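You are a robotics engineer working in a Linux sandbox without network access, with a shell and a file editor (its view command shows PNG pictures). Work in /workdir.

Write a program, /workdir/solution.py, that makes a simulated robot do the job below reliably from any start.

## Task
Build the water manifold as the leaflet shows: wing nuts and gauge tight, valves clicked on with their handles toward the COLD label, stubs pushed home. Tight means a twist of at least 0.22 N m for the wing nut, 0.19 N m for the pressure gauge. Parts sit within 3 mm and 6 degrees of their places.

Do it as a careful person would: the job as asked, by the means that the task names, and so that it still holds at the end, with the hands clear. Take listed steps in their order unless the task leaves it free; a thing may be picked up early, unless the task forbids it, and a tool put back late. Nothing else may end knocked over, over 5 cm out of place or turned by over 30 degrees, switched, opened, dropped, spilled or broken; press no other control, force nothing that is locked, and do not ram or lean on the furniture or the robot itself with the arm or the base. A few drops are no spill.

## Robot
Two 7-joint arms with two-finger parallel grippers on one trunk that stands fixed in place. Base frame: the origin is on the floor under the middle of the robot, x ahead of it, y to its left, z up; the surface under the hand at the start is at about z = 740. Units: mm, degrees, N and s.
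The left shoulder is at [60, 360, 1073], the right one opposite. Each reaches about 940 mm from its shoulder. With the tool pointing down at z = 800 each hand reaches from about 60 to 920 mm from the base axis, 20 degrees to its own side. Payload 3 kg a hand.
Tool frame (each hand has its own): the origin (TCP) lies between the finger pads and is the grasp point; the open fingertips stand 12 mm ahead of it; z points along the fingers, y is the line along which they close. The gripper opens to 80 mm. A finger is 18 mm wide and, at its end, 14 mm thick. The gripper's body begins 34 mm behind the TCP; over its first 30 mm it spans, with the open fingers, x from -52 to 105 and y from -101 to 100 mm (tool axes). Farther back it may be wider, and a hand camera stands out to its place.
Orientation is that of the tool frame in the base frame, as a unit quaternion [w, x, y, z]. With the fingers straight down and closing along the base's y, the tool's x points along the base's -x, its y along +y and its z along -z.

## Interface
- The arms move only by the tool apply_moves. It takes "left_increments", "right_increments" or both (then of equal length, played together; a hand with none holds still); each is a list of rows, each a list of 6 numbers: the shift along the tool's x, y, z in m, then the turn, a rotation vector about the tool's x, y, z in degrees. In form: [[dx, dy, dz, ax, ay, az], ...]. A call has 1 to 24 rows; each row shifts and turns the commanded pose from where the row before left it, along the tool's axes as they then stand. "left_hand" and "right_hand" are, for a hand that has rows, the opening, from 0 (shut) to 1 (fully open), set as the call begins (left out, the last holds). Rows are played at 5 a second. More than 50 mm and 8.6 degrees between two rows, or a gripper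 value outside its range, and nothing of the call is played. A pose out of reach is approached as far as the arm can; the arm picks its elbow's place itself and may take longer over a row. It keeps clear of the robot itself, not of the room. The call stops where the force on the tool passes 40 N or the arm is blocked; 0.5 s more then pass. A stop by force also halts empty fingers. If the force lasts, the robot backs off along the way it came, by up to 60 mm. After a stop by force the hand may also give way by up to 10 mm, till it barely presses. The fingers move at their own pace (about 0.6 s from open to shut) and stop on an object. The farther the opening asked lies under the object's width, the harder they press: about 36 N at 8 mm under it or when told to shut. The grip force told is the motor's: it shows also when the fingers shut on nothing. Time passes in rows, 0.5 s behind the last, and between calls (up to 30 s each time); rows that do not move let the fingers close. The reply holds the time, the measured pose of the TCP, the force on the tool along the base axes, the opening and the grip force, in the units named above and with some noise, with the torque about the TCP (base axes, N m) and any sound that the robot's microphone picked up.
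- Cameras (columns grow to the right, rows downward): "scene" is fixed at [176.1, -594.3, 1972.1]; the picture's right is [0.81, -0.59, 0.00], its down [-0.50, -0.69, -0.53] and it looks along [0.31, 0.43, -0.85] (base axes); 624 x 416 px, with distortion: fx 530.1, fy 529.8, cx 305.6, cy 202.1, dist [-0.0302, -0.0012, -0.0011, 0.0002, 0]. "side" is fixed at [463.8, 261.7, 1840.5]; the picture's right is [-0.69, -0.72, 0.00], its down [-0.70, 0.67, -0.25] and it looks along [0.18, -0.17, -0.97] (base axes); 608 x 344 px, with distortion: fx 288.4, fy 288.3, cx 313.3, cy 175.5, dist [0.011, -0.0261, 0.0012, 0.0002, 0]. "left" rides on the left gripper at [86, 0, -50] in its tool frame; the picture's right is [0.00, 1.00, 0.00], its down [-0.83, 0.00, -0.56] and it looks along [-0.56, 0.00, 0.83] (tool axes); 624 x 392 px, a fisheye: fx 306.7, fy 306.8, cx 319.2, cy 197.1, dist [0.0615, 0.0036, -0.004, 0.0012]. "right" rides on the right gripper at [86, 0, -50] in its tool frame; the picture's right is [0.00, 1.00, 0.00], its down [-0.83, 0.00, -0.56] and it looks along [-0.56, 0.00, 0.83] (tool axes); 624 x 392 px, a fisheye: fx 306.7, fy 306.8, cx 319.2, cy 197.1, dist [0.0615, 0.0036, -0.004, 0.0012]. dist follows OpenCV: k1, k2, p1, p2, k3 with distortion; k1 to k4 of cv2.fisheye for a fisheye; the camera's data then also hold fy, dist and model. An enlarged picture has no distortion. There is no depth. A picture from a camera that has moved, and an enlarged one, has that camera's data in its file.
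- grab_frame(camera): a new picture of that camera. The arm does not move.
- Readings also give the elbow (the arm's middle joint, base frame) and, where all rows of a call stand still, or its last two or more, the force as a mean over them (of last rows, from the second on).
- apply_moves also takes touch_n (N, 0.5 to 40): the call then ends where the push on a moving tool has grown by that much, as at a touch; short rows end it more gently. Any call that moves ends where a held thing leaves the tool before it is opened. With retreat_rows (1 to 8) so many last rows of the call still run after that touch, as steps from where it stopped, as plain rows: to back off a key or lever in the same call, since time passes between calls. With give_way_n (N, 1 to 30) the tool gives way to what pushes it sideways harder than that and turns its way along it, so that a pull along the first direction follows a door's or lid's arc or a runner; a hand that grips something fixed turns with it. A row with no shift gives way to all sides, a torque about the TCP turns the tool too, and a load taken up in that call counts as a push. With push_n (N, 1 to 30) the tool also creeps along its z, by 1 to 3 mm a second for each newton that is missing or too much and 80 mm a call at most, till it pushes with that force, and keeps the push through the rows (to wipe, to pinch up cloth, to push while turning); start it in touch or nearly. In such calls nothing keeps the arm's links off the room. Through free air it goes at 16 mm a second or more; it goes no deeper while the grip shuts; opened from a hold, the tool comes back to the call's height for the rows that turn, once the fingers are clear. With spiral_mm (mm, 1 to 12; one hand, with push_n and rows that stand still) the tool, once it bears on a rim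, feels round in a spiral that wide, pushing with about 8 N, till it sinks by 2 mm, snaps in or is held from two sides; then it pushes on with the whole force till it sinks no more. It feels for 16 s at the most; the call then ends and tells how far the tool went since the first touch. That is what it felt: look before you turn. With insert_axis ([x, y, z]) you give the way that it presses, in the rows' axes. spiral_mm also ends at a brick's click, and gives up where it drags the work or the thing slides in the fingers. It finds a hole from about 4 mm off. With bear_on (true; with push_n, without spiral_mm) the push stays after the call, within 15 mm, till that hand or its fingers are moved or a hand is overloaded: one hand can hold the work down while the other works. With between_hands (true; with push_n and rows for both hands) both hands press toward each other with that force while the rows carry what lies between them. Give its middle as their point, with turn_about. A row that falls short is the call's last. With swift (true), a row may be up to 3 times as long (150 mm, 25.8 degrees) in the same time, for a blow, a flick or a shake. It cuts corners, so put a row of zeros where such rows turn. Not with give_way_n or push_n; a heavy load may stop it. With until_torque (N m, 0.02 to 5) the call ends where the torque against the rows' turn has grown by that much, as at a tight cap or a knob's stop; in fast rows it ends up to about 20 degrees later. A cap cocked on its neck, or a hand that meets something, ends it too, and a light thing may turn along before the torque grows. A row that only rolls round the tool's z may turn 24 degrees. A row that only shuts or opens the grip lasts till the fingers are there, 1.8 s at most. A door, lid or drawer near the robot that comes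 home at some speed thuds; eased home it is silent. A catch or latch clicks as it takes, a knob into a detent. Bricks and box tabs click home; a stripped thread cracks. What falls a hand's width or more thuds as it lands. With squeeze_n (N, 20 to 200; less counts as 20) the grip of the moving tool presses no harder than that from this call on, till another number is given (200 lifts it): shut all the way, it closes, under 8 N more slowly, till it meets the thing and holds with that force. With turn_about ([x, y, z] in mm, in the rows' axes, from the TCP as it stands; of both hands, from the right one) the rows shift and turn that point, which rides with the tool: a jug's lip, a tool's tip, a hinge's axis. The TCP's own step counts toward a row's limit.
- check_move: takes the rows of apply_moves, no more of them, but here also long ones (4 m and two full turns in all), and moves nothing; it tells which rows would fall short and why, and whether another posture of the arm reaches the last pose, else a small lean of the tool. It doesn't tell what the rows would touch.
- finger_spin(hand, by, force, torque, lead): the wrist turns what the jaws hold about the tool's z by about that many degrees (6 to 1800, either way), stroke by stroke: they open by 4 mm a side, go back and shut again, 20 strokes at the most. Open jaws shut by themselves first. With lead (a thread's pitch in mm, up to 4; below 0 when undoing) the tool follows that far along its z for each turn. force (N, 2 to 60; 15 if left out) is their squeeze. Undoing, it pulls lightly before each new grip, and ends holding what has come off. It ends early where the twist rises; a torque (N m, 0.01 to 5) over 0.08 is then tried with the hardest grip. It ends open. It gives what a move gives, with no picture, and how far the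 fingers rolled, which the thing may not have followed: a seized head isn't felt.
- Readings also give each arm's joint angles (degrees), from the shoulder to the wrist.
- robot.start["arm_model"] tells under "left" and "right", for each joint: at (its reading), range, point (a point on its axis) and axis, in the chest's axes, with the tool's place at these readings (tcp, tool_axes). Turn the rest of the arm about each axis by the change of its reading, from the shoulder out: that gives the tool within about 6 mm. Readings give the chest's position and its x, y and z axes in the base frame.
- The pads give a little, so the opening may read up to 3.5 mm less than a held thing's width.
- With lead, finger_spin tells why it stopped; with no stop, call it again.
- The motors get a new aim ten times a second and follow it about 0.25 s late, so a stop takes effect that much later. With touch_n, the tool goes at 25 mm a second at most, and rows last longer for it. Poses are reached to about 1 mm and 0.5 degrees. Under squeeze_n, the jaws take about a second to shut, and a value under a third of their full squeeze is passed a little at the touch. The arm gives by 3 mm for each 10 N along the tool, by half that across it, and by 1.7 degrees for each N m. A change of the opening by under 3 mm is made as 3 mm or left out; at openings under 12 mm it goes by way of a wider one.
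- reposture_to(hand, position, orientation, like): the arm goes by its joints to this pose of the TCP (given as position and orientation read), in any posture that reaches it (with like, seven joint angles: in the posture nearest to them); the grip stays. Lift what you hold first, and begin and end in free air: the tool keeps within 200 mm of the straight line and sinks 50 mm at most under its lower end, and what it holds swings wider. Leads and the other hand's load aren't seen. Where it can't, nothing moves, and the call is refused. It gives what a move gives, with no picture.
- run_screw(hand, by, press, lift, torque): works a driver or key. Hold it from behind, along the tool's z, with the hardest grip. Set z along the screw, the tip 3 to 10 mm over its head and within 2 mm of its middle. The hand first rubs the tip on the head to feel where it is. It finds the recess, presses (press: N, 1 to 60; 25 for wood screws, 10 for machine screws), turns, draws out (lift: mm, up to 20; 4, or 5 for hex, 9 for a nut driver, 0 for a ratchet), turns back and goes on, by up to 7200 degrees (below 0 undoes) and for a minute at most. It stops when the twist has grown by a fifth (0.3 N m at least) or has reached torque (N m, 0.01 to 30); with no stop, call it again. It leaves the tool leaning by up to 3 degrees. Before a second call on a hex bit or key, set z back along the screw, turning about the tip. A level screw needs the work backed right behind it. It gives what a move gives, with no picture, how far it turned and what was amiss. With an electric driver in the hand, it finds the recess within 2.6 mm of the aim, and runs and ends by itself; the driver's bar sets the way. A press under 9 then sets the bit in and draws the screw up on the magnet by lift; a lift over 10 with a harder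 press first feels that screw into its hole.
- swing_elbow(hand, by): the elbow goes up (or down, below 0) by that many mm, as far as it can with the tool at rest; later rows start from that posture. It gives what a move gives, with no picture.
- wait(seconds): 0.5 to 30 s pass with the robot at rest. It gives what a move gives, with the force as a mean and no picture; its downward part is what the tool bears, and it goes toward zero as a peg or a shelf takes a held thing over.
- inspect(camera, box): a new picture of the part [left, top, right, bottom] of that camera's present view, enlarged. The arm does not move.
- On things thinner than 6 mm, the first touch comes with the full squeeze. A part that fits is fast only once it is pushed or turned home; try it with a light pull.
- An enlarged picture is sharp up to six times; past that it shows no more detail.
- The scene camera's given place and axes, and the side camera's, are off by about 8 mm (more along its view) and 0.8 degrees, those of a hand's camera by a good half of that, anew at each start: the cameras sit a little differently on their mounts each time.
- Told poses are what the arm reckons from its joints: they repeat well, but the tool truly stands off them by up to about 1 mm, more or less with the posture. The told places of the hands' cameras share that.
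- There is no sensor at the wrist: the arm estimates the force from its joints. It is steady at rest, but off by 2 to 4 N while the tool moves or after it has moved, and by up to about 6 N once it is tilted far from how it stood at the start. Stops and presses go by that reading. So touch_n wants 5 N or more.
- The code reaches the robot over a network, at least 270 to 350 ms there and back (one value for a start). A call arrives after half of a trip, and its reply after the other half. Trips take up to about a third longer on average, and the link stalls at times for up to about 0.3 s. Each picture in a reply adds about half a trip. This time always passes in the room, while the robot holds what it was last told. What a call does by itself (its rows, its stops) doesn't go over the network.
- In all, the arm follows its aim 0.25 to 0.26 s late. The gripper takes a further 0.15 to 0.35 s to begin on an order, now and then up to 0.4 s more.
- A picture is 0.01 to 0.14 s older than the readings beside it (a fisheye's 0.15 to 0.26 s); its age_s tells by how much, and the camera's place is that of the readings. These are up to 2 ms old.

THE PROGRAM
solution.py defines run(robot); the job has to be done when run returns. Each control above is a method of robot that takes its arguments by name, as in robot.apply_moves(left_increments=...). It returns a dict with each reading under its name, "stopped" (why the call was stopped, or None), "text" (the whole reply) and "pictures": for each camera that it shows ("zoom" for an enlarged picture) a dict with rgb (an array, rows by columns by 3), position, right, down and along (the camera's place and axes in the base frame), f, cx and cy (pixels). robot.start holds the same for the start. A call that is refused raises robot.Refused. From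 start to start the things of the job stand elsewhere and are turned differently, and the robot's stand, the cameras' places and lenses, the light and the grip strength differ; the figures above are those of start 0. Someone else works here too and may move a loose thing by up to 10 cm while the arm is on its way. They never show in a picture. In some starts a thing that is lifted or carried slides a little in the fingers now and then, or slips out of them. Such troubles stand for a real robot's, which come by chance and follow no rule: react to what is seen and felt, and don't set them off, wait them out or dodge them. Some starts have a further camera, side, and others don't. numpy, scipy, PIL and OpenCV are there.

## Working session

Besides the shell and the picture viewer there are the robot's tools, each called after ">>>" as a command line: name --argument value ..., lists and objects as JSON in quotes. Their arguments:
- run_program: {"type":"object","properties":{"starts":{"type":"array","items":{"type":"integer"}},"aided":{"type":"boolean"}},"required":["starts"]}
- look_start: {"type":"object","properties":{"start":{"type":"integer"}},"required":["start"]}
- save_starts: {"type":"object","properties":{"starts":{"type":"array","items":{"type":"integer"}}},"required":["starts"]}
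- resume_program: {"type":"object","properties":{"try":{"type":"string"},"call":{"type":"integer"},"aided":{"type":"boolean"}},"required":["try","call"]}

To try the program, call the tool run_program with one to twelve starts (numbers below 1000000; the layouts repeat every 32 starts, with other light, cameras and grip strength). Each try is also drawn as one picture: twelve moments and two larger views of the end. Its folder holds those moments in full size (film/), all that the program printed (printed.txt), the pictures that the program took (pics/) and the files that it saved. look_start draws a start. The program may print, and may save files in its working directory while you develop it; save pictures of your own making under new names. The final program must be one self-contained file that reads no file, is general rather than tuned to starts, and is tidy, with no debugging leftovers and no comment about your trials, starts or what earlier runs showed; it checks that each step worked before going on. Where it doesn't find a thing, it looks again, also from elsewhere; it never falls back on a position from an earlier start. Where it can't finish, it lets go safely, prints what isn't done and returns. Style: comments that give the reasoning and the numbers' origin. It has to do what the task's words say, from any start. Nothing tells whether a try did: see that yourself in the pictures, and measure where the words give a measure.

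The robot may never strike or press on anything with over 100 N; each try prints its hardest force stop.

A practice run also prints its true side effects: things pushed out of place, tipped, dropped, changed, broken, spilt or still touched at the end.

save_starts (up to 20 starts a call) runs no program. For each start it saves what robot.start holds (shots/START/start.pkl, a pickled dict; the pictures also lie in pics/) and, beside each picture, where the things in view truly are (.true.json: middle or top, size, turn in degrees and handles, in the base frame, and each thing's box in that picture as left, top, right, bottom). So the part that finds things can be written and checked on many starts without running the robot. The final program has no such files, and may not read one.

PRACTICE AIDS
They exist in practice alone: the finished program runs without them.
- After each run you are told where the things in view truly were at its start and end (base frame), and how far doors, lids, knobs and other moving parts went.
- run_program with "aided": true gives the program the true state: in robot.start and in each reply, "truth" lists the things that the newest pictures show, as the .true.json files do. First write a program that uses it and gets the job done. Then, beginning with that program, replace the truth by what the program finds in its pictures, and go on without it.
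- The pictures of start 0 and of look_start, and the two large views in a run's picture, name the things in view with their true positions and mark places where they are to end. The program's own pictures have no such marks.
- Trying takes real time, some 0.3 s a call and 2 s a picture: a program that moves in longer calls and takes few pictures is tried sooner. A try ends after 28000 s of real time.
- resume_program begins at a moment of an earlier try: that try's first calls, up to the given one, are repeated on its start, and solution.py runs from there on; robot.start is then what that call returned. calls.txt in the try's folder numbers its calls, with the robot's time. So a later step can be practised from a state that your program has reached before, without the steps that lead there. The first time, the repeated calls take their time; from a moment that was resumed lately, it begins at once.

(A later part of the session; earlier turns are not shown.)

```bash
cd /workdir; cat src/a_geo.py src/b_shape.py src/c_parts.py src/d_vision.py
```

```text
import contextlib
import functools
import itertools

import cv2
import numpy as np
from scipy.spatial import ConvexHull, cKDTree
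from scipy.spatial.transform import Rotation as Rot


# ---------------------------------------------------------------------------------------------
# Poses: 4 x 4 matrices in mm, singly or in stacks
# ---------------------------------------------------------------------------------------------

def pose(R=np.eye(3), p=(0, 0, 0)):
    R, p = np.asarray(R, float), np.asarray(p, float)
    T = np.zeros(np.broadcast_shapes(R.shape[:-2], p.shape[:-1]) + (4, 4))
    T[..., :3, :3], T[..., :3, 3], T[..., 3, 3] = R, p, 1
    return T


def shift(x=0, y=0, z=0):
    return pose(p=np.stack(np.broadcast_arrays(x, y, z), -1))


def turn(axis, degrees):
    vector = np.multiply.outer(np.radians(degrees), np.eye(3)['xyz'.index(axis)])
    return pose(Rot.from_rotvec(vector).as_matrix())


def inv(T):
    R = np.swapaxes(T[..., :3, :3], -1, -2)
    return pose(R, -(R @ T[..., :3, 3:])[..., 0])


def apply(T, points):
    points = np.asarray(points, float)
    if points.ndim == 1:
        return T[..., :3, :3] @ points + T[..., :3, 3]
    return points @ np.swapaxes(T[..., :3, :3], -1, -2) + T[..., None, :3, 3]


def nudge(T, step):
    """T shifted by step[:3] and turned about its own origin by the rotation vector step[3:]."""
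    step = np.asarray(step, float)
    return pose(Rot.from_rotvec(step[..., 3:]).as_matrix() @ T[..., :3, :3],
                T[..., :3, 3] + step[..., :3])


def offset(A, B):
    """The step with which nudge takes A to B."""
    R = B[..., :3, :3] @ np.swapaxes(A[..., :3, :3], -1, -2)
    return np.concatenate([B[..., :3, 3] - A[..., :3, 3], Rot.from_matrix(R).as_rotvec()], -1)


def dot(a, b):
    return np.einsum('...i,...i', a, b)


def norm(v):
    return np.sqrt(dot(v, v))


def unit(v):
    return v / np.maximum(norm(v), 1e-12)[..., None]


def angle(a, b):
    return np.degrees(np.arccos(np.clip(dot(unit(a), unit(b)), -1, 1)))


def heading(v):
    return np.degrees(np.arctan2(v[..., 1], v[..., 0]))


def wrap(degrees):
    return (degrees + 180) % 360 - 180


def ramp(value, low, high):
    return np.clip((value - low) / (high - low), 0, 1)


UP = np.array([0., 0, 1])
DOWN = turn('y', 180)       # the tool pointing down, its camera toward the robot


# ---------------------------------------------------------------------------------------------
# Shapes: every thing is a set of convex pieces, each in one colour
# ---------------------------------------------------------------------------------------------

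WOOD, BRASS, RED, BLUE, BLACK, GREY, SEAM, UNSURE = range(8)


def box(x, y, z):
    """Corners of a box; a single number stands for a half width."""
    return np.array(list(itertools.product(*[(-s, s) if np.isscalar(s) else s for s in (x, y, z)])),
                    float)


def lathe(*profile, sides=32):
    """Corners of a round or many-sided piece about z, from (radius, height) pairs."""
    a = np.arange(sides) * 2 * np.pi / sides
    return np.vstack([np.c_[r * np.cos(a), r * np.sin(a), np.full(sides, z)] for r, z in profile])


def prism(axis, span, *outline):
    """Corners of an outline drawn out along one axis."""
    return np.vstack([np.insert(np.array(outline, float), 'xyz'.index(axis), s, 1) for s in span])


class Shape:
    """Points along the edges and on the skin of a set of (corners, colour) pieces."""

    def __init__(self, pieces, spacing):
        self.pieces = pieces
        self.hulls = [ConvexHull(corners) for corners, _ in pieces]
        planes = [np.unique(hull.equations.round(6), axis=0) for hull in self.hulls]
        self.first = np.cumsum([0] + [len(p) for p in planes[:-1]])
        self.planes = np.vstack(planes)
        self.corners = np.vstack([corners for corners, _ in pieces])
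        self.middle = (self.corners.min(0) + self.corners.max(0)) / 2
        self.radius = norm(self.corners - self.middle).max()
        self.spacing = spacing
        edges, skin = [], []
        for hull, (_, colour) in zip(self.hulls, pieces):
            edges += self._edges(hull, colour)
            skin += self._skin(hull, colour)
        edges, skin = np.vstack(edges), np.vstack(skin)
        edges = edges[self.distance(edges[:, :3]) > -0.15]
        skin = skin[self.distance(skin[:, :3] + 0.05 * skin[:, 3:6]) > 0]
        self.edge, self.tangent, self.side_a, self.side_b, rest = np.split(edges, [3, 6, 9, 12], 1)
        self.length, self.edge_colour = rest[:, 0], rest[:, 1].astype(int)
        self.sharp = angle(self.side_a, self.side_b) > 25
        skin = skin[np.random.default_rng(0).permutation(len(skin))]
        self.skin, self.normal, self.colour = skin[:, :3], skin[:, 3:6], skin[:, 6].astype(int)

    def _edges(self, hull, colour):
        rows, normals = [], hull.equations[:, :3]
        for i, neighbours in enumerate(hull.neighbors):
            for k, j in enumerate(neighbours):
                if j > i and normals[i] @ normals[j] < 0.9999:
                    a, b = hull.points[np.delete(hull.simplices[i], k)]
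                    n = int(np.ceil(norm(b - a) / self.spacing))
                    rest = np.r_[unit(b - a), normals[i], normals[j], norm(b - a) / n, colour]
                    along = (np.arange(n)[:, None] + 0.5) / n
                    rows.append(np.c_[a + along * (b - a), np.tile(rest, (n, 1))])
        return rows

    def _skin(self, hull, colour):
        rng = np.random.default_rng(0)
        a, b, c = hull.points[hull.simplices].transpose(1, 0, 2)
        area = np.cumsum(norm(np.cross(b - a, c - a))) / 2
        marks = np.arange(0.5, max(1, area[-1] / self.spacing ** 2)) * self.spacing ** 2
        face = np.minimum(np.searchsorted(area, marks), len(area) - 1)
        w = rng.dirichlet([1, 1, 1], len(face))
        points = w[:, :1] * a[face] + w[:, 1:2] * b[face] + w[:, 2:] * c[face]
        return [np.c_[points, hull.equations[face, :3], np.full(len(face), colour)]]

    def distance(self, points):
        """Roughly how far points lie outside the shape; below 0 inside."""
        heights = points @ self.planes[:, :3].T + self.planes[:, 3]
        return np.maximum.reduceat(heights, self.first, 1).min(1)

    def hides(self, points, eye, swell=-0.2):
        """Which lines from the points to the eye pass through a piece."""
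        heights = points @ self.planes[:, :3].T + self.planes[:, 3] - swell
        rates = (eye - points) @ self.planes[:, :3].T
        crossing = -heights / np.where(np.abs(rates) < 1e-9, 1e-9, rates)
        enter = np.maximum.reduceat(np.where(rates < 0, crossing, 0), self.first, 1)
        leave = np.minimum.reduceat(np.where(rates >= 0, crossing, 1), self.first, 1)
        return (np.maximum(enter, 0) < np.minimum(leave, 1)).any(1)

    def outline(self, eye):
        """The edge points that face an eye, and which of them lie on a piece's rim."""
        a = ((eye - self.edge) * self.side_a).sum(1) > 0
        b = ((eye - self.edge) * self.side_b).sum(1) > 0
        facing = np.flatnonzero((a != b) | (a & b & self.sharp))
        return facing, (a != b)[facing]
# ---------------------------------------------------------------------------------------------
# The parts, as measured in close pictures (mm). Each stands upright on z = 0 of its own frame.
# ---------------------------------------------------------------------------------------------

# On the board, x points to the inlets and y to the HOT label.
LANE, STUD, CRADLE_FLOOR, STUD_TOP = 42, 122, 24, 71
BAR, PORT_TOP = 28, 42                  # a manifold's square body and the top of its ports
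PORTS = {BLUE: (-75, -25, 25), RED: (-50, 50)}
GAUGE_PORT = 79


def mouth(radius, z, outward):
    """The rim of a hole, as a wafer that only lends its edge to the fit."""
    return lathe((radius, z), (radius, z + 0.25 * outward)), UNSURE


def board_shape():
    pieces = [(box(170, 85, (0, 18)), WOOD),
              (box(24.7, (-81, -67.3), (18, 18.3)), BLUE), (box(24.7, (67.3, 81), (18, 18.3)), RED)]
    wall = prism('x', (102, 138), (14.6, 24), (14.6, 32), (17.5, 36), (21, 36), (21, 24))
    stop = prism('y', (-14, 14), (140.3, 24), (140.3, 25.7), (143, 29), (147, 29), (147, 24))
    for end in ([1, 1, 1], [-1, 1, 1]):
        pieces.append((box((102, 147), 70, (18, CRADLE_FLOOR)) * end, BLACK))
        pieces.append(((lathe((4, 24), (4, 70), (3, STUD_TOP)) + [STUD, 0, 0]) * end, UNSURE))
        pieces += [((corners + [0, y, 0]) * end, BLACK)
                   for y in (LANE, -LANE) for corners in (wall, wall * [1, -1, 1], stop)]
    return Shape(pieces, 5)


def manifold_shape(colour):
    """The inlet is at the +x end."""
    section = [(y * a, 14 + z * b) for a, b in ((14, 12.7), (12.7, 14)) for y in (1, -1) for z in (1, -1)]
    lengthwise = shift(z=14) @ turn('y', 90)
    port = lambda x, r: (lathe((r, 27), (r, PORT_TOP - 1.4), (r - 1.4, PORT_TOP)) + [x, 0, 0], BRASS)
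    return Shape([(box((98.7, 140), 14.1, (0, BAR)), colour), (box((-140, -94.7), 14.1, (0, BAR)), colour),
                  (prism('x', (-94.7, 98.7), *section), GREY), (box((-94.7, 98.7), 14.1, (9, 19)), colour),
                  (apply(lengthwise, lathe((9.5, 140), (9.5, 149.5), sides=6)), BRASS),
                  (apply(lengthwise, lathe((7.5, 149.5), (7.5, 163), (6.5, 164))), BRASS)]
                 + [port(x, 6.2) for x in PORTS[colour]] + [port(GAUGE_PORT, 6)] * (colour == BLUE), 3.5)


def strap_shape():
    """Its length lies along y; the legs are bevelled to slip over the manifolds."""
    leg = prism('x', (-12, 12), (56.7, 11), (61, 11), (61, 0), (60, 0), (56.7, 4))
    return Shape([(box(12, 61, (11, 16)), GREY), (leg, GREY), (leg * [1, -1, 1], GREY),
                  mouth(4.8, 16, 1)], 2.5)


def stub_shape(colour):
    return Shape([(lathe((6.5, 0), (7.8, 1.5), (7.8, 88.5), (6.5, 90)), colour),
                  mouth(5.5, 90, 1), mouth(5.5, 0, -1)], 2.5)


def valve_shape(colour):
    """The narrow bore is below, the wide one above, and the handle on the -y side."""
    stem = apply(shift(z=26) @ turn('x', 90), lathe((3.3, 10), (3.3, 18), sides=16))
    belly = lathe((11, 13), (12.4, 20), (12.7, 26), (12.4, 31), (11.5, 40))
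    return Shape([(lathe((11.5, 0), (11.5, 20)), BRASS), (belly, BRASS), (lathe((12, 30), (12, 56)), BRASS),
                  (stem, BRASS), (box(3.8, (-23.8, -18), (12.7, 39.3)), colour),
                  mouth(6.5, 0, -1), mouth(8.2, 56, 1)], 2)


def nut_shape():
    wing = prism('y', (-2, 2), (7.5, 2), (12, 2), (21.8, 12.5), (21.8, 22), (13, 22), (7.5, 11))
    return Shape([(lathe((8.9, 0), (8.9, 11)), GREY), (wing, GREY), (wing * [-1, 1, 1], GREY),
                  mouth(4.3, 11, 1), mouth(4.8, 0, -1)], 1.5)


def gauge_shape():
    return Shape([(lathe((10.5, 0), (10.5, 13)), BRASS), (lathe((10, 13), (10, 30)), BRASS),
                  (lathe((22, 30), (25, 33), (25, 51), (24, 52)), BLACK),
                  (lathe((23.4, 52), (23.4, 52.3)), GREY), mouth(7, 0, -1)], 2.5)


def peg_board_shape(x, y, *pegs):
    return Shape([(box(x, y, (0, 9.7)), WOOD)]
                 + [(lathe((5, 9.7), (5, 20), sides=16) + [*at, 0], WOOD) for at in pegs], 3)


def rack_shape():
    return Shape([(box(112, 25, (0, 33)), WOOD)], 4)


def leaflet_shape():
    """A tent card whose face leans back by 20 degrees."""
    return Shape([(prism('y', (-214, 214), (-100, 0), (12, 310), (-94, 0)), GREY),
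                  (prism('y', (-214, 214), (-94, 0), (12, 310), (96, 0)), UNSURE)], 10)
# ---------------------------------------------------------------------------------------------
# Seeing: a coarse search by colour, then a fit of the shape's edges to the pictures
# ---------------------------------------------------------------------------------------------

# The hand camera's nominal place in the tool frame.
CAMERA = pose(np.transpose([[0, 1, 0], [-0.827, 0, -0.5622], [-0.5622, 0, 0.827]]), [86.3, 0, -51])


def tints(rgb):
    """Red over green, green over blue and brightness, as logarithms: light only adds to them."""
    logs = np.log(cv2.GaussianBlur(rgb.astype(np.float32), (0, 0), 0.8) + 8)
    return logs[..., 0] - logs[..., 1], logs[..., 1] - logs[..., 2], logs.mean(2)


def sample(image, uv):
    uv = uv.astype(np.float32)
    return cv2.remap(image, uv[..., 0], uv[..., 1], cv2.INTER_LINEAR)


class View:
    """One enlarged picture of a hand camera; these have no distortion."""

    def __init__(self, picture, arm):
        self.arm = arm
        self.told = pose(np.transpose([picture['right'], picture['down'], picture['along']]),
                         picture['position'])
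        self.f, self.centre = picture['f'], np.array([picture['cx'], picture['cy']])
        self.slack = np.zeros(3)        # how far the arm truly stood off its told pose
        self.rgb = picture['rgb']
        smooth = cv2.GaussianBlur(self.rgb.astype(np.float32), (0, 0), 0.9)
        self.slopes = [cv2.Sobel(smooth, -1, *d) / 8 for d in ((1, 0), (0, 1))]
        self.opening = arm.opening
        self.cover_fingers()
        self.maps = self._classify()

    def cover_fingers(self):
        self.free = np.zeros(self.rgb.shape[:2], np.float32)
        self.free[3:-3, 3:-3] = 1
        for corners in finger_corners(self.opening):
            self.paint(self.free, apply(self.tool, corners), 0, int(1.5 + self.f / 60))

    @property
    def camera(self):
        return shift(*self.slack) @ self.told @ self.arm.mount

    @property
    def tool(self):
        return shift(*self.slack) @ self.told @ inv(CAMERA)

    def _classify(self):
        """How much each pixel looks like each colour. The bench's wood is the reference, which
        takes out the camera's cast and exposure; the ramps lie midway between the colours."""
        red, yellow, light = tints(self.rgb)
        if self.arm.wood is None:
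            self.arm.wood = np.median(red[self.free > 0]), np.median(yellow[self.free > 0])
        red, yellow = red - self.arm.wood[0], yellow - self.arm.wood[1]
        woody = (np.abs(red) < 0.07) & (np.abs(yellow) < 0.12) & (light > 4.2)
        light = light - (np.median(light[woody]) if woody.sum() > 2000 else 5.05)
        maps = np.zeros((8,) + light.shape, np.float32)
        maps[RED] = ramp(red, 0.3, 0.55)
        maps[BLUE] = ramp(-yellow, 0.33, 0.5) * ramp(-red, 0.1, 0.25)
        maps[BRASS] = ramp(yellow + 0.55 * np.maximum(light, -1.1), 0.15, 0.4) * (1 - maps[RED])
        plain = 1 - maps[[RED, BLUE, BRASS]].max(0)
        maps[BLACK] = ramp(-light - 0.7 * np.maximum(yellow, -0.2), 0.55, 0.85) * plain
        maps[BLACK] *= 1 - ramp(yellow + 0.5 * light, -0.35, -0.15)
        # Wood grows more colourful in the shade, so there a smaller lack of colour means grey.
        maps[GREY] = ramp(-red - yellow - 0.22 * np.clip(light, -0.8, 0), 0.1, 0.2) * plain * (1 - maps[BLACK])
        maps[WOOD] = plain * (1 - maps[BLACK]) * (1 - maps[GREY])
        # Wood on wood shows only by a seam of shadow.
        steep = np.hypot(*[np.abs(s).mean(2) for s in self.slopes])
        pure = cv2.erode(plain * (1 - maps[GREY]), np.ones((5, 5)))
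        maps[SEAM] = cv2.GaussianBlur(cv2.dilate(ramp(steep, 3, 10) * pure, np.ones((3, 3))), (0, 0), 1)
        return maps

    def project(self, points):
        local = apply(inv(self.camera), points)
        depth = np.maximum(local[..., 2], 1)
        return self.f * local[..., :2] / depth[..., None] + self.centre, depth

    def paint(self, image, corners, value, grow=0):
        uv = np.clip(self.project(corners)[0], -9000, 9000).round().astype(np.int32)
        rim = cv2.convexHull(uv)
        cv2.fillConvexPoly(image, rim, value)
        if grow:
            cv2.polylines(image, [rim], True, value, 2 * grow + 1)

    def shows(self, point, radius=0):
        uv, depth = self.project(point)
        margin = radius * self.f / depth
        return depth > 30 and (uv > -margin).all() and (uv < self.rgb.shape[1::-1] + margin).all()


def sight_fingers(views):
    """A first measure of where a camera sits, good to 1 mm: the two black patches that stay put
    in like views from several places are the open fingertips."""
    view = views[0]
    dark = np.uint8(np.median([v.maps[BLACK] for v in views], 0) > 0.5)
    dark = cv2.morphologyEx(dark, cv2.MORPH_OPEN, np.ones((9, 9)))
    _, _, sizes, middles = cv2.connectedComponentsWithStats(dark)
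    middles = middles[1 + np.argsort(-sizes[1:, cv2.CC_STAT_AREA])[:2]]
    rays = np.c_[(middles[np.argsort(middles[:, 0])] - view.centre) / view.f, np.ones(len(middles))]
    tips = apply(inv(CAMERA), [[-1.6, -46, 2.3], [-1.6, 46, 2.3]])
    if len(rays) == 2:
        place = tips.mean(0) - rays.mean(0) * norm(tips[1] - tips[0]) / norm(rays[1] - rays[0])
        if norm(place) < 25:
            view.arm.mount = shift(*place)
    for view in views:
        view.cover_fingers()


def in_sight(points, thing, view, others):
    """Which points of a thing are in the picture, hidden by no finger, no other thing and not by itself."""
    eye = view.camera[:3, 3]
    spread = lambda t: np.degrees(np.arcsin(min(1, t.shape.radius / norm(t.middle - eye))))
    seen = sample(view.free, view.project(points)[0][None])[0] > 0.99
    for other in dict.fromkeys([thing, *others]):
        if angle(other.middle - eye, thing.middle - eye) < spread(other) + spread(thing):
            into, swell = inv(other.T), -0.2 if other is thing else 0.3
            seen[seen] = ~other.shape.hides(apply(into, points[seen]), apply(into, eye), swell)
    return seen


class EdgeSearch:
    """The edges of the picture that lie across a thing's outline, within reach mm of it.
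    J tells how the outline moves in the picture as the thing shifts, and turns about the pivot."""

    def __init__(self, thing, view, others, reach, pivot):
        shape, camera = thing.shape, view.camera
        seen, rim = shape.outline(apply(inv(thing.T), camera[:3, 3]))
        points = apply(thing.T, shape.edge[seen])
        uv, depth = view.project(points)
        keep = in_sight(points, thing, view, others) if len(seen) else np.zeros(0, bool)
        self.count = keep.sum()
        if not self.count:
            return
        seen, rim, points, uv, depth = seen[keep], rim[keep], points[keep], uv[keep], depth[keep]
        R = thing.T[:3, :3]
        along = view.project(points + shape.tangent[seen] @ R.T)[0] - uv
        across = unit(along)[:, ::-1] * [1, -1]
        outward = view.project(points + (shape.side_a + shape.side_b)[seen] @ R.T)[0] - uv
        across *= np.where((outward * across).sum(1) < 0, -1, 1)[:, None]
        self.scale = view.f / np.median(depth)
        # Each sample counts by the length of edge that it stands for.
        self.weight = np.minimum(norm(along) * shape.length[seen] / 4, 1.5)
        self.points = points
        # The shift of an edge in the picture for a shift of its point in the room.
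        self.rate = np.c_[across * view.f, -((uv - view.centre) * across).sum(1)] / depth[:, None]
        self.rate = self.rate @ camera[:3, :3].T

        self.span = int(max(reach * self.scale, 3)) + 2
        steps = np.arange(-self.span, self.span + 1)
        line = uv[:, None] + steps[:, None] * across[:, None]
        gx, gy = (sample(s, line) for s in view.slopes)
        nx, ny = across.T[:, :, None, None]
        steep = norm(gx * nx + gy * ny)
        left, mid, right = steep[:, :-2], steep[:, 1:-1], steep[:, 2:]
        strength = np.maximum(mid - norm(gx * ny - gy * nx)[:, 1:-1] - 1, 0)
        strength *= (mid >= left) & (mid > right) & (sample(view.free, line)[:, 1:-1] > 0.99)
        where = steps[1:-1] + 0.5 * (left - right) / np.minimum(left - 2 * mid + right, -1e-6)
        merit = strength / (strength + 4)
        # On a rim the true edge has the piece's own colour inside and another outside.
        # A search that reaches far would meet too many other edges, so it takes only these.
        colours, doubt = shape.edge_colour[seen], 0.45 * (reach < 9)
        belief = np.full_like(merit, float(reach < 9))
        for colour in set(colours[rim]) - {WOOD, UNSURE}:
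            rows = rim & (colours == colour)
            out = 2 * across[rows, None]
            inner, outer = (sample(view.maps[colour], line[rows, 1:-1] + s) for s in (-out, out))
            belief[rows] = doubt + (1 - doubt) * ramp(inner - outer, 0, 0.5)
        merit *= belief
        best = np.argsort(-merit, 1)[:, :5]
        self.where, self.merit, strength = (np.take_along_axis(a, best, 1) for a in (where, merit, strength))
        self.strong = strength / (strength + 1.5)
        self.J = np.c_[self.rate, np.cross(points - pivot, self.rate)]

    def match(self, moved, width):
        """For each sample, once moved by so many pixels: its edge, and how much to trust it."""
        trust = self.merit / (1 + ((self.where - moved[..., None]) / width) ** 2) ** 2
        best = trust.argmax(-1)
        return self.where[np.arange(self.count), best], trust.max(-1) * self.weight

    def support(self):
        """How much of the outline lies on an edge, and how much outline there is."""
        near = np.exp(-(self.where / (0.9 + 0.25 * self.scale)) ** 2)
        return ((self.strong * near).max(1) * self.weight).sum(), self.weight.sum()


def searches_for(thing, views, others, reach):
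    parts = [thing, *thing.riders]
    found = [(view, EdgeSearch(part, view, [*parts, *others], reach, thing.middle))
             for part in parts for view in views if view.shows(part.middle, part.shape.radius)]
    return [(view, s) for view, s in found if s.count]


def snap(thing, views, others, reach):
    """Moves the thing to the best of many short fits. One alone may catch on a parallel edge."""
    searches = [s for _, s in searches_for(thing, views, others, reach)]
    # The starts are spread so that the outline moves by about half the reach in each of them.
    motion = np.vstack([s.J / s.scale for s in searches] + [np.zeros((1, 6))])
    narrowness = np.diag(thing.give ** -2) + motion.T @ motion / len(motion) / (reach / 3) ** 2
    steps = np.random.default_rng(0).normal(size=(40, 6)) @ np.linalg.inv(np.linalg.cholesky(narrowness))
    steps *= np.linspace(0, 1.2, 40)[:, None]
    for narrowing in (0.3, 0.3, 0.2, 0.2, 0.12, 0.12, 0.06):
        H, g = np.tile(np.diag(thing.give ** -2), (len(steps), 1, 1)), np.zeros_like(steps)
        score = -((steps / thing.give) ** 2).sum(1) / 2
        for s in searches:
            width = max(narrowing * reach * s.scale, 1.5)
            target, trust = s.match(steps @ s.J.T, width)
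            weighted = s.J.T * trust[:, None] / max(1.5, width / 2) ** 2
            H += weighted @ s.J
            g += (weighted @ target[..., None])[..., 0]
            score += trust.sum(1)
        steps = np.linalg.solve(H, g[..., None])[..., 0]
    thing.budge(steps[score.argmax()])


def fit(things, views, others=(), reaches=(2, 1), slack=0.5, calibrate=False):
    """Moves the things till their outlines lie on the edges in all views (Gauss-Newton).

    A thing's give says how far it may leave its pose. Each view may be off by slack mm, the arm's
    own error; with calibrate, the cameras' mounts are found as well."""
    arms = list(dict.fromkeys(view.arm for view in views)) if calibrate else []
    slacks, mounts = 6 * len(things), 6 * len(things) + 3 * len(views)
    prior = np.concatenate([thing.give for thing in things] + [np.full(3 * len(views), slack)]
                           + [[1, 1, 1, 0.01, 0.01, 0.01]] * len(arms)) ** -2.0
    drift = np.zeros(len(prior))
    drift[slacks:mounts] = np.ravel([view.slack for view in views])
    for reach in reaches:
        terms = []
        for i, thing in enumerate(things):
            for view, s in searches_for(thing, views, [*things, *others], reach):
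                index = [6 * i + np.arange(6), slacks + 3 * views.index(view) + np.arange(3)]
                J = [s.J, -s.rate]
                if calibrate:
                    index.append(mounts + 6 * arms.index(view.arm) + np.arange(6))
                    lever = np.cross(s.points - view.camera[:3, 3], s.rate)
                    J += [-s.rate @ view.told[:3, :3], -lever @ view.told[:3, :3]]
                terms.append((s, np.concatenate(index), np.hstack(J)))
        step = np.zeros(len(prior))
        for narrowing in (0.6, 0.6, 0.45, 0.45, 0.3, 0.3):
            H, g = np.diag(prior), -prior * drift
            for s, index, J in terms:
                width = max(narrowing * reach * s.scale, 1.3)
                target, trust = s.match(J @ step[index], width)
                # Neighbouring samples share their errors, so each counts as 1.5 px uncertain.
                weighted = J.T * trust / max(1.5, width / 2) ** 2
                H[np.ix_(index, index)] += weighted @ J
                g[index] += weighted @ target
            step = np.linalg.solve(H, g)
        drift += step
        for i, thing in enumerate(things):
            thing.budge(step[6 * i:6 * i + 6])
        for j, view in enumerate(views):
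            view.slack = view.slack + step[slacks + 3 * j:slacks + 3 * j + 3]
        for k, arm in enumerate(arms):
            arm.mount = nudge(arm.mount, step[mounts + 6 * k:mounts + 6 * k + 6])


def edge_score(thing, views, others=()):
    """The share of the thing's visible outline that lies on edges in the pictures."""
    hit, length = sum((s.support() for _, s in searches_for(thing, views, others, 0.5)), np.array([0, 10]))
    return hit / length
```

```bash
cd /workdir; cat src/e_things.py src/f_search.py
```

```text
# ---------------------------------------------------------------------------------------------
# Kinds of things: how they can lie, and where the fingers can pinch them
# ---------------------------------------------------------------------------------------------

TABLE = 740
ROUND = range(0, 360, 15)
PLAY = 10       # the fingers open this much wider than what they take


class Pinch:
    """A point between two faces that lie width apart along the y of frame. A round one can be
    pinched from any side about the frame's z. The cost says how little it is liked. aligns: whether
    fingers that come askew turn the thing into line as they shut."""

    def __init__(self, frame, width, cost=0, sides=(0, 180), play=PLAY, aligns=False):
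        self.frame, self.width, self.cost, self.sides = frame, width, cost, sides
        self.opening, self.aligns = width + play, aligns


class Kind:
    """rests: how it lies on a level top; leans: how else it is found, propped on something;
    lifts: how far above the bench; tips: how else it may be set down, to roll into a rest by itself.
    twins: the turns about its z after which it looks the same; doubles: the moves after which it
    nearly does."""

    def __init__(self, name, shape, count=1, rests=(np.eye(4),), pinches=(), leans=(), lifts=(0,),
                 twins=(0,), doubles=(), tips=()):
        self.name, self.shape, self.count, self.pinches, self.lifts = name, shape, count, pinches, lifts
        self.twins, self.doubles = turn('z', twins), doubles
        self.round = twins is ROUND
        self.rests, self.leans, self.tips = ([self.grounded(R @ shift(*-shape.middle), 0) for R in turns]
                                             for turns in (rests, leans, tips))
        self.puts = self.rests + self.tips

    def grounded(self, T, level):
        return shift(z=level - apply(T, self.shape.corners)[..., 2].min(-1)) @ T


def manifold_kind(name, colour):
    bar = [Pinch(shift(x, 0, 14) @ turn('x', roll), BAR, abs(x) / 40)
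           for x in (0, -25, 25, -50, 50) for roll in (0, 90)]
    ports = [Pinch(shift(x, 0, 35) @ turn('z', 90), 12.4, 2 + abs(x) / 40) for x in PORTS[colour]]
    return Kind(name, manifold_shape(colour), 1, turn('x', [0, 90, -90]), bar + ports,
                doubles=[turn('z', 180)])


def valve_kind(name, colour):
    # Lying, it rolls till the handle touches, 107 degrees from the top, unless something stops it.
    lying = lambda roll, pitch=2: turn('y', pitch) @ turn('x', roll) @ turn('y', 90) @ turn('z', -90)
    body = [Pinch(shift(z=z), 24, cost, ROUND, aligns=True)
            for z, cost in ((3, 1), (8, 1), (28, 0.5), (48, 0), (52, 0.3), (55, 0.7))]
    ends = Pinch(shift(z=28) @ turn('x', 90), 56, 1.5)
    leans = [lying(roll) for roll in (165, 70, 10)] + [lying(roll, pitch) for roll in (120, 80) for pitch in (14, -14)]
    return Kind(name, valve_shape(colour), len(PORTS[colour]), [np.eye(4), lying(107), lying(-107)],
                body + [ends], leans, (0, 10), tips=[lying(roll) for roll in (70, -70, 25, -25, 145, -145)],
                doubles=[shift(z=56) @ turn('y', 180), *turn('z', [45, -45, 110, -110, 180])])


def stub_kind(name, colour):
    return Kind(name, stub_shape(colour), len(PORTS[colour]), turn('y', [0, 90]),
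                [Pinch(shift(z=z), 15.6, cost, ROUND) for z, cost in ((8, 0), (45, 1), (82, 0))],
                lifts=(0, 8), twins=ROUND)


BOARD = Kind('board', board_shape())
MANIFOLD = {BLUE: manifold_kind('cold manifold', BLUE), RED: manifold_kind('hot manifold', RED)}
VALVE = {BLUE: valve_kind('blue valve', BLUE), RED: valve_kind('red valve', RED)}
STUB = {BLUE: stub_kind('blue stub', BLUE), RED: stub_kind('red stub', RED)}
STRAP = Kind('strap', strap_shape(), 2, turn('y', [0, 90, 180]),
             [Pinch(shift(0, y, 13.5) @ turn('z', 90), 24, abs(y) / 40, aligns=True)
              for y in (0, -20, 20, -40, 40)], twins=(0, 180))
# The nut is pinched across its hub, from wing tip to wing tip, or with one finger between the wings.
NUT = Kind('wing nut', nut_shape(), 2, turn('x', [0, 90, 122, 180]),
           [Pinch(shift(z=8), 17.8), Pinch(shift(z=17) @ turn('z', 90), 43.6, 0.5),
            Pinch(shift(z=7) @ turn('x', 90), 14, 2, play=28, aligns=True)], twins=(0, 180))
GAUGE = Kind('gauge', gauge_shape(), 1, turn('y', [0, 180, 66]),
             [Pinch(shift(z=43), 50, 0, ROUND), Pinch(shift(z=7), 21, 1, ROUND),
              Pinch(shift(z=18), 20, 1, ROUND)], turn('y', [155, 90, 20]), (0, 10), ROUND,
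             tips=turn('y', [90]))
LEAFLET = Kind('leaflet', leaflet_shape())
RACK = Kind('rack', rack_shape())
PEG_BOARD = Kind('peg board', peg_board_shape(110, 50, (-80, 26), (0, 26), (80, 26), (-40, -26), (40, -26)))
STAND = Kind('gauge stand', peg_board_shape(30, 30, (0, 0)), twins=(0, 90, 180, 270))

# How far a thing may be from where it is believed to be: mm along, and radians about, the base axes.
LOOSE = np.array([10, 10, 6, 0.4, 0.4, 0.4])
FLAT = np.array([10, 10, 0.3, 0.002, 0.002, 0.3])


class Thing:
    def __init__(self, kind, T, give=LOOSE):
        self.kind, self.shape, self.T, self.give = kind, kind.shape, T, give
        self.riders = []        # the things fitted to it, which move with it
        self.places = []        # where it has been set down

    @property
    def middle(self):
        return apply(self.T, self.shape.middle)

    def put(self, T):
        move = T @ inv(self.T)
        for rider in self.riders:
            rider.T = move @ rider.T
        self.T = T

    def budge(self, step):
        self.put(nudge(self.T @ shift(*self.shape.middle), step) @ shift(*-self.shape.middle))

    def copy(self, T, give):
        twin = Thing(self.kind, self.T, give)
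        twin.riders = [Thing(rider.kind, rider.T) for rider in self.riders]
        twin.put(T)
        return twin


# ---------------------------------------------------------------------------------------------
# Finding things whose place is not known
# ---------------------------------------------------------------------------------------------

CELL, LAYER, LAYERS = 5, 8, 13
# The quality of a fit: a true one mostly lies above GOOD, and seldom below FAIR; a false one below POOR.
GOOD, FAIR, POOR = 0.42, 0.3, 0.19
# The same for the edges alone, where a picture shows too little of a thing to judge its colours.
SHARP, BLUNT = 0.5, 0.35


class Evidence:
    """A grid over the bench that holds, for each colour, the share of views that see it there.
    On a real surface all views agree. What the known things account for is left out."""

    x, y = np.arange(250, 1200, CELL), np.arange(-750, 750, CELL)

    def __init__(self, views, known):
        self.share = np.zeros((SEAM + 1, LAYERS, len(self.x), len(self.y)), np.float32)
        weights = np.full(self.share.shape[1:], 0.02, np.float32)
        for view in views:
            maps = view.maps[:SEAM + 1].copy()
            for thing in known:
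                if view.shows(thing.middle, thing.shape.radius):
                    for corners, colour in thing.shape.pieces:
                        # Something may lie on a thing, but the leaflet is printed in all colours.
                        for c in range(SEAM + 1) if thing.kind is LEAFLET else {colour, WOOD, SEAM} - {UNSURE}:
                            view.paint(maps[c], apply(thing.T, corners), int(c == WOOD), 3)
            blur = CELL / 3 * view.f / (view.camera[2, 3] - TABLE)
            maps = [cv2.GaussianBlur(m, (0, 0), blur) for m in maps]
            for k in range(LAYERS):
                points = np.stack(np.broadcast_arrays(self.x[:, None], self.y, TABLE + LAYER * k), -1)
                uv, _ = view.project(points)
                weight = sample(view.free, uv) * unit(view.camera[:3, 3] - points)[..., 2] ** 2
                weights[k] += weight
                for c, m in enumerate(maps):
                    self.share[c, k] += weight * sample(m, uv)
        self.share /= weights

    def sweep(self, kind, bench):
        """For each place on the bench where the colours bear a kind of thing out, the likeliest
        place first, a few clearly different poses."""
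        pad = int(kind.shape.radius / CELL) + 6
        share = np.pad(self.share * bench(self.x[:, None], self.y), ((0, 0), (0, 0), (pad, pad), (pad, pad)))
        nx, ny = self.share.shape[2:]

        def agreement(T, colour, points):
            total = np.zeros((nx, ny), np.float32)
            for i, j, k in (apply(T, points) / [CELL, CELL, LAYER]).round().astype(int) + [pad, pad, 0]:
                total += share[colour, min(k, LAYERS - 1), i:i + nx, j:j + ny]
            return total / len(points)

        step = min(15, np.degrees(1.6 * CELL / kind.shape.radius))
        poses, scores = [], []
        for rest in kind.rests + kind.leans:
            groups, ring = probes(kind.shape, rest)
            yaws = np.arange(0, 360 / len(kind.twins) if abs(rest[2, 2]) > 0.99 else 360, step)
            # The leaflet stands facing its reader.
            for lift, yaw in itertools.product(kind.lifts, range(-30, 31, 2) if kind is LEAFLET else yaws):
                T = shift(z=lift) @ turn('z', yaw)
                poses.append(T @ rest)
                inside = np.prod([agreement(T, *group) for group in groups], 0) ** (1 / len(groups))
                around = 1 - agreement(T, SEAM, ring) if groups[0][0] == SEAM else agreement(T, WOOD, ring)
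                scores.append(inside * around)
        scores, poses = np.array(scores), np.array(poses)
        best = scores.max(0)
        peaks = np.argwhere((best == cv2.dilate(best, np.ones((7, 7)))) & (best > 0.1))
        for i, j in sorted(peaks, key=lambda peak: -best[tuple(peak)]):
            rows, columns = slice(max(i - 2, 0), i + 3), slice(max(j - 2, 0), j + 3)
            near = scores[:, rows, columns]
            a, b = np.unravel_index(near.reshape(len(near), -1).argmax(1), near.shape[1:])
            starts = shift(self.x[rows][a], self.y[columns][b], TABLE) @ poses
            yield distinct(kind, starts, near.max((1, 2)))

    def bench(self):
        """A test of whether places lie on the bench: the least rectangle round the largest
        stretch of wood. The floor beyond it is grey, like the straps and nuts."""
        wood = cv2.morphologyEx(np.uint8(self.share[WOOD, 0] > 0.7), cv2.MORPH_OPEN, np.ones((9, 9)))
        _, labels, sizes, _ = cv2.connectedComponentsWithStats(wood)
        i, j = np.nonzero(labels == 1 + sizes[1:, cv2.CC_STAT_AREA].argmax())
        middle, size, slant = cv2.minAreaRect(np.float32(np.c_[self.x[i], self.y[j]]))
        into = inv(shift(*middle) @ turn('z', slant))

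        def on_bench(x, y, margin=0):
            points = apply(into, np.stack(np.broadcast_arrays(x, y, 0), -1))
            return (np.abs(points[..., :2]) < np.array(size) / 2 - margin).all(-1)
        return on_bench


def probes(shape, rest):
    """For each colour, points at which a resting shape shows it from above; and a ring round the
    shape that must be clear. A thing of bare wood shows only by its edges."""
    sky = rest[2, :3] * 1e4
    points = apply(rest, shape.skin - 1.5 * shape.normal)
    seen = (shape.normal @ rest[2, :3] > -0.1) & ~shape.hides(shape.skin + 0.5 * shape.normal, sky)
    seen &= points[:, 2] < LAYER * LAYERS
    colours = [c for c in range(BRASS, SEAM) if (seen & (shape.colour == c)).sum() > 8]
    groups = [(c, points[seen & (shape.colour == c)][:60 // len(colours)]) for c in colours]
    if not groups:
        edge = shape.edge[shape.outline(sky)[0]]
        edge = apply(rest, edge[~shape.hides(edge, sky)])
        groups = [(SEAM, edge[::1 + len(edge) // 100])]
    rim = apply(rest, shape.corners)[:, None, :2] + lathe((7 if colours else 15, 0), sides=8)[:, :2]
    hull = ConvexHull(rim.reshape(-1, 2))
    rim = hull.points[np.r_[hull.vertices, hull.vertices[0]]]
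    along = np.r_[0, np.cumsum(norm(np.diff(rim, axis=0)))]
    ring = np.transpose([np.interp(np.arange(30) / 30 * along[-1], along, c) for c in rim.T])
    inner = np.vstack([points for _, points in groups])
    gap, nearest = cKDTree(inner[:, :2]).query(ring)
    return groups, np.c_[ring, inner[nearest, 2]][gap < 45]


def distinct(kind, poses, scores):
    """The best few poses; each that is taken counts against those that lie as it does."""
    marks = apply(poses[:, None] @ kind.twins, kind.shape.skin[:30])
    kept, worth = [], scores.copy()
    while len(kept) < 4 and worth.max() > 0.5 * scores.max():
        k = worth.argmax()
        kept.append(poses[k])
        worth[norm(poses[:, 2, :3] - poses[k, 2, :3]) < 0.1] *= 0.75
        worth[norm(marks - marks[k, 0]).max(2).min(1) < 12] = 0
    return kept


def likeness(thing, views, others=()):
    """The share of the thing's visible skin that has the right colour in the pictures."""
    shape, shares = thing.shape, []
    for colour in set(shape.colour) - {UNSURE}:
        chosen = np.flatnonzero(shape.colour == colour)[:120]
        points, right, total = apply(thing.T, shape.skin[chosen]), 0, 0
        for view in views:
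            if view.shows(thing.middle, shape.radius):
                eye, uv = view.camera[:3, 3], view.project(points)[0][None]
                weight = (unit(eye - points) * (shape.normal[chosen] @ thing.T[:3, :3].T)).sum(1)
                weight = np.maximum(weight, 0) * in_sight(points, thing, view, [*thing.riders, *others])
                right, total = right + weight @ sample(view.maps[colour], uv)[0], total + weight.sum()
        # A pose gains nothing by hiding a colour that the pictures do not show.
        shares.append((right + 0.4) / (total + 2))
    return np.prod(shares) ** (1 / len(shares))


def quality(thing, views, others):
    return edge_score(thing, views, others) * likeness(thing, views, others) ** 0.5


def levelled(thing):
    """The pose of the plain rest that the thing is closest to, if it is close to any."""
    kind = thing.kind
    ups = np.array([(thing.T @ twin)[:3, :3] @ rest[2, :3] for rest in kind.rests for twin in kind.twins])
    up = ups[ups[:, 2].argmax()]
    level = Thing(kind, thing.T)
    level.budge(np.r_[0, 0, 0, unit(np.cross(up, UP)) * np.radians(angle(up, UP))])
    T = min((kind.grounded(level.T, TABLE + lift) for lift in kind.lifts),
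            key=lambda T: abs(T[2, 3] - level.T[2, 3]))
    if angle(up, UP) < (12 if kind.round else 40) and level.T[2, 3] - T[2, 3] < 8:
        return T


def gap_to(thing, others, inset=0):
    """How far points on or under the thing's skin are from the nearest of the others."""
    points = apply(thing.T, (thing.shape.skin - inset * thing.shape.normal)[:300])
    return np.min([np.full(len(points), 50)] + [
        other.shape.distance(apply(inv(other.T), points)) for other in others
        if norm(other.middle - thing.middle) < other.shape.radius + thing.shape.radius + 10], 0)


def refined(thing, views, others, reaches):
    for reach in reaches:
        snap(thing, views, others, reach)
    fit([thing], views, others, (1.5,), slack=0.001)
    return quality(thing, views, others), thing


def best_of(fits, doubted=None, doubt=0):
    return max(fits, key=lambda found: found[0] - doubt * (found[1] is doubted))


def settle(like, starts, views, others):
    """The quality of the best fit from these starting poses, and a copy of the thing at that fit."""
    give = LOOSE if like.kind.pinches else FLAT
    fits = []
    for T in starts:
        fits.append(refined(like.copy(T, give), views, others, (10, 5)))
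        if fits[-1][0] > GOOD:
            break
    score, thing = best_of(fits)
    if score < POOR or give is FLAT:
        return score, thing
    score, thing = best_of([(score, thing)] + [refined(like.copy(thing.T @ double, give), views, others, (6, 3))
                                               for double in like.kind.doubles])
    # Height and lean are what pictures from above tell worst, so a plain rest is preferred,
    # the more so with nothing near to lean on, or if the fit has sunk into the bench.
    rests = [T for T in (levelled(thing), levelled(Thing(like.kind, starts[0]))) if T is not None]
    flats = [refined(like.copy(T, FLAT), views, others, (6, 3)) for T in rests]
    sunk = apply(thing.T, thing.shape.corners)[:, 2].min() < TABLE - 3
    doubt = 0.3 if sunk else 0.15 if gap_to(thing, others).min() > 4 else 0.04
    return best_of([(score, thing)] + flats, thing, doubt)


def candidates(kind, count, places, views, known):
    """Fits of a kind of thing at the places of a sweep, till count of them are good."""
    found = []
    for starts in itertools.islice(places, count + 3):
        others = known + [thing for score, thing in found if score > GOOD]
        found.append(settle(Thing(kind, starts[0]), starts, views, others))
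        if sum(score > GOOD for score, _ in found) == count:
            break
    return found


def shifted(thing, views):
    """Poses within 110 mm at which the colours best bear out a thing and its riders."""
    parts, marks = [thing, *thing.riders], []
    for part in parts:
        points = apply(part.T, part.shape.skin + part.shape.normal)
        bare = (part.shape.normal @ part.T[2, :3] > 0.5) & np.isin(part.shape.colour, [RED, BLUE, BLACK, GREY])
        for other in parts:
            bare[bare] = ~other.shape.hides(apply(inv(other.T), points[bare]), other.T[2, :3] * 1e4)
        marks.append(np.c_[points, part.shape.colour][bare][:40])
    marks = np.vstack(marks)
    x, y, yaw = np.reshape(np.meshgrid(range(-110, 111, 7), range(-110, 111, 7), range(-40, 41, 4)), (3, -1))
    moves = shift(x, y) @ shift(*thing.middle) @ turn('z', yaw) @ shift(*-thing.middle)
    scores = np.zeros(len(moves))
    for colour in set(marks[:, 3]):
        points = apply(moves, marks[marks[:, 3] == colour, :3][::3])
        scores += sum(sample(view.maps[int(colour)], view.project(points)[0]).mean(1) for view in views) ** 0.5
    return distinct(thing.kind, moves @ thing.T, scores)


def rack_under(stubs):
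    """The rack is as good as invisible, but the stubs stand along its middle from end to end."""
    a, b = max(itertools.combinations([stub.middle for stub in stubs], 2), key=lambda ends: norm(ends[0] - ends[1]))
    return Thing(RACK, shift(*(a + b)[:2] / 2, TABLE) @ turn('z', heading(a - b)), FLAT)


class Scene:
    """All that is known to be on the bench."""

    # Large and colourful things come first: once known, they no longer pass for the plainer ones.
    ORDER = [[BOARD, *MANIFOLD.values(), LEAFLET], [PEG_BOARD, STAND, *STUB.values()],
             [*VALVE.values(), STRAP, GAUGE], [NUT]]

    def __init__(self):
        self.things, self.bench = [], None
        self.failed = []        # the tool's poses at picks that led to nothing

    def begin(self, views):
        """From the first views, by which the cameras' mounts are measured too."""
        evidence = Evidence(views, [])
        self.bench = evidence.bench()
        marks = [Thing(kind, starts[0], FLAT) for kind in (BOARD, *MANIFOLD.values())
                 for starts in itertools.islice(evidence.sweep(kind, self.bench), 1)]
        fit(marks, views, reaches=(12, 9, 5, 3), calibrate=True)
        self.search(views)
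        rough = self.of(LEAFLET, RACK)
        fit(self.without(*rough), views, rough, (3, 2, 1), calibrate=True)

    def update(self, views):
        """Forgets what is no longer where it was, and looks for it anew."""
        if self.of(BOARD):
            self.follow_board(views)
        for thing in self.loose() + self.of(PEG_BOARD, STAND):
            score, found = settle(thing, [thing.T], views, self.without(thing))
            thing.put(found.T)
            if score < GOOD:
                self.things.remove(thing)
        self.search(views)

    def follow_board(self, views, give=FLAT):
        """Fits the board and all that is on it to the views; False if it is not seen."""
        board = self.board
        others = self.without(board, *board.riders)
        level = shift(*board.T[:2, 3], TABLE) @ turn('z', heading(board.T[:3, 0]))
        found = refined(board.copy(level, give), views, others, (6, 3) if give is FLAT else (3,))[1]
        if edge_score(found, views, others) < SHARP and give is FLAT:
            found = best_of([refined(board.copy(T, FLAT), views, others, (10, 5))
                             for T in [found.T, *shifted(board, views)]])[1]
        if edge_score(found, views, others) < BLUNT:
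            return False
        board.put(found.T)
        return True

    @property
    def board(self):
        return self.of(BOARD)[0]

    def loose(self):
        fitted = [rider for thing in self.things for rider in thing.riders]
        return [thing for thing in self.without(*fitted) if thing.kind.pinches]

    def of(self, *kinds):
        return [thing for thing in self.things if thing.kind in kinds]

    def without(self, *things):
        return [thing for thing in self.things if thing not in things]

    def missing(self):
        return [kind for kinds in self.ORDER for kind in kinds if len(self.of(kind)) < kind.count]

    def search(self, views):
        """Looks for whatever is missing."""
        for kinds in self.ORDER:
            kinds = [kind for kind in kinds if kind in self.missing()]
            evidence = Evidence(views, self.things) if kinds else None
            found = [found for kind in kinds for found in candidates(
                kind, kind.count - len(self.of(kind)), evidence.sweep(kind, self.bench), views, self.things)]
            for score, thing in sorted(found, key=lambda found: -found[0]):
                # The leaflet's print spoils its score, but nothing else is like it.
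                believed = score > POOR or thing.kind is LEAFLET
                apart = (gap_to(thing, self.without(*self.of(RACK)), 2) < 0).mean() < 0.2
                if believed and apart and thing.kind in self.missing():
                    self.things.append(thing)
        racked = [stub for stub in self.of(*STUB.values()) if 45 < stub.middle[2] - TABLE < 62]
        if len(racked) == 5:
            self.things = self.without(*self.of(RACK)) + [rack_under(racked)]
```

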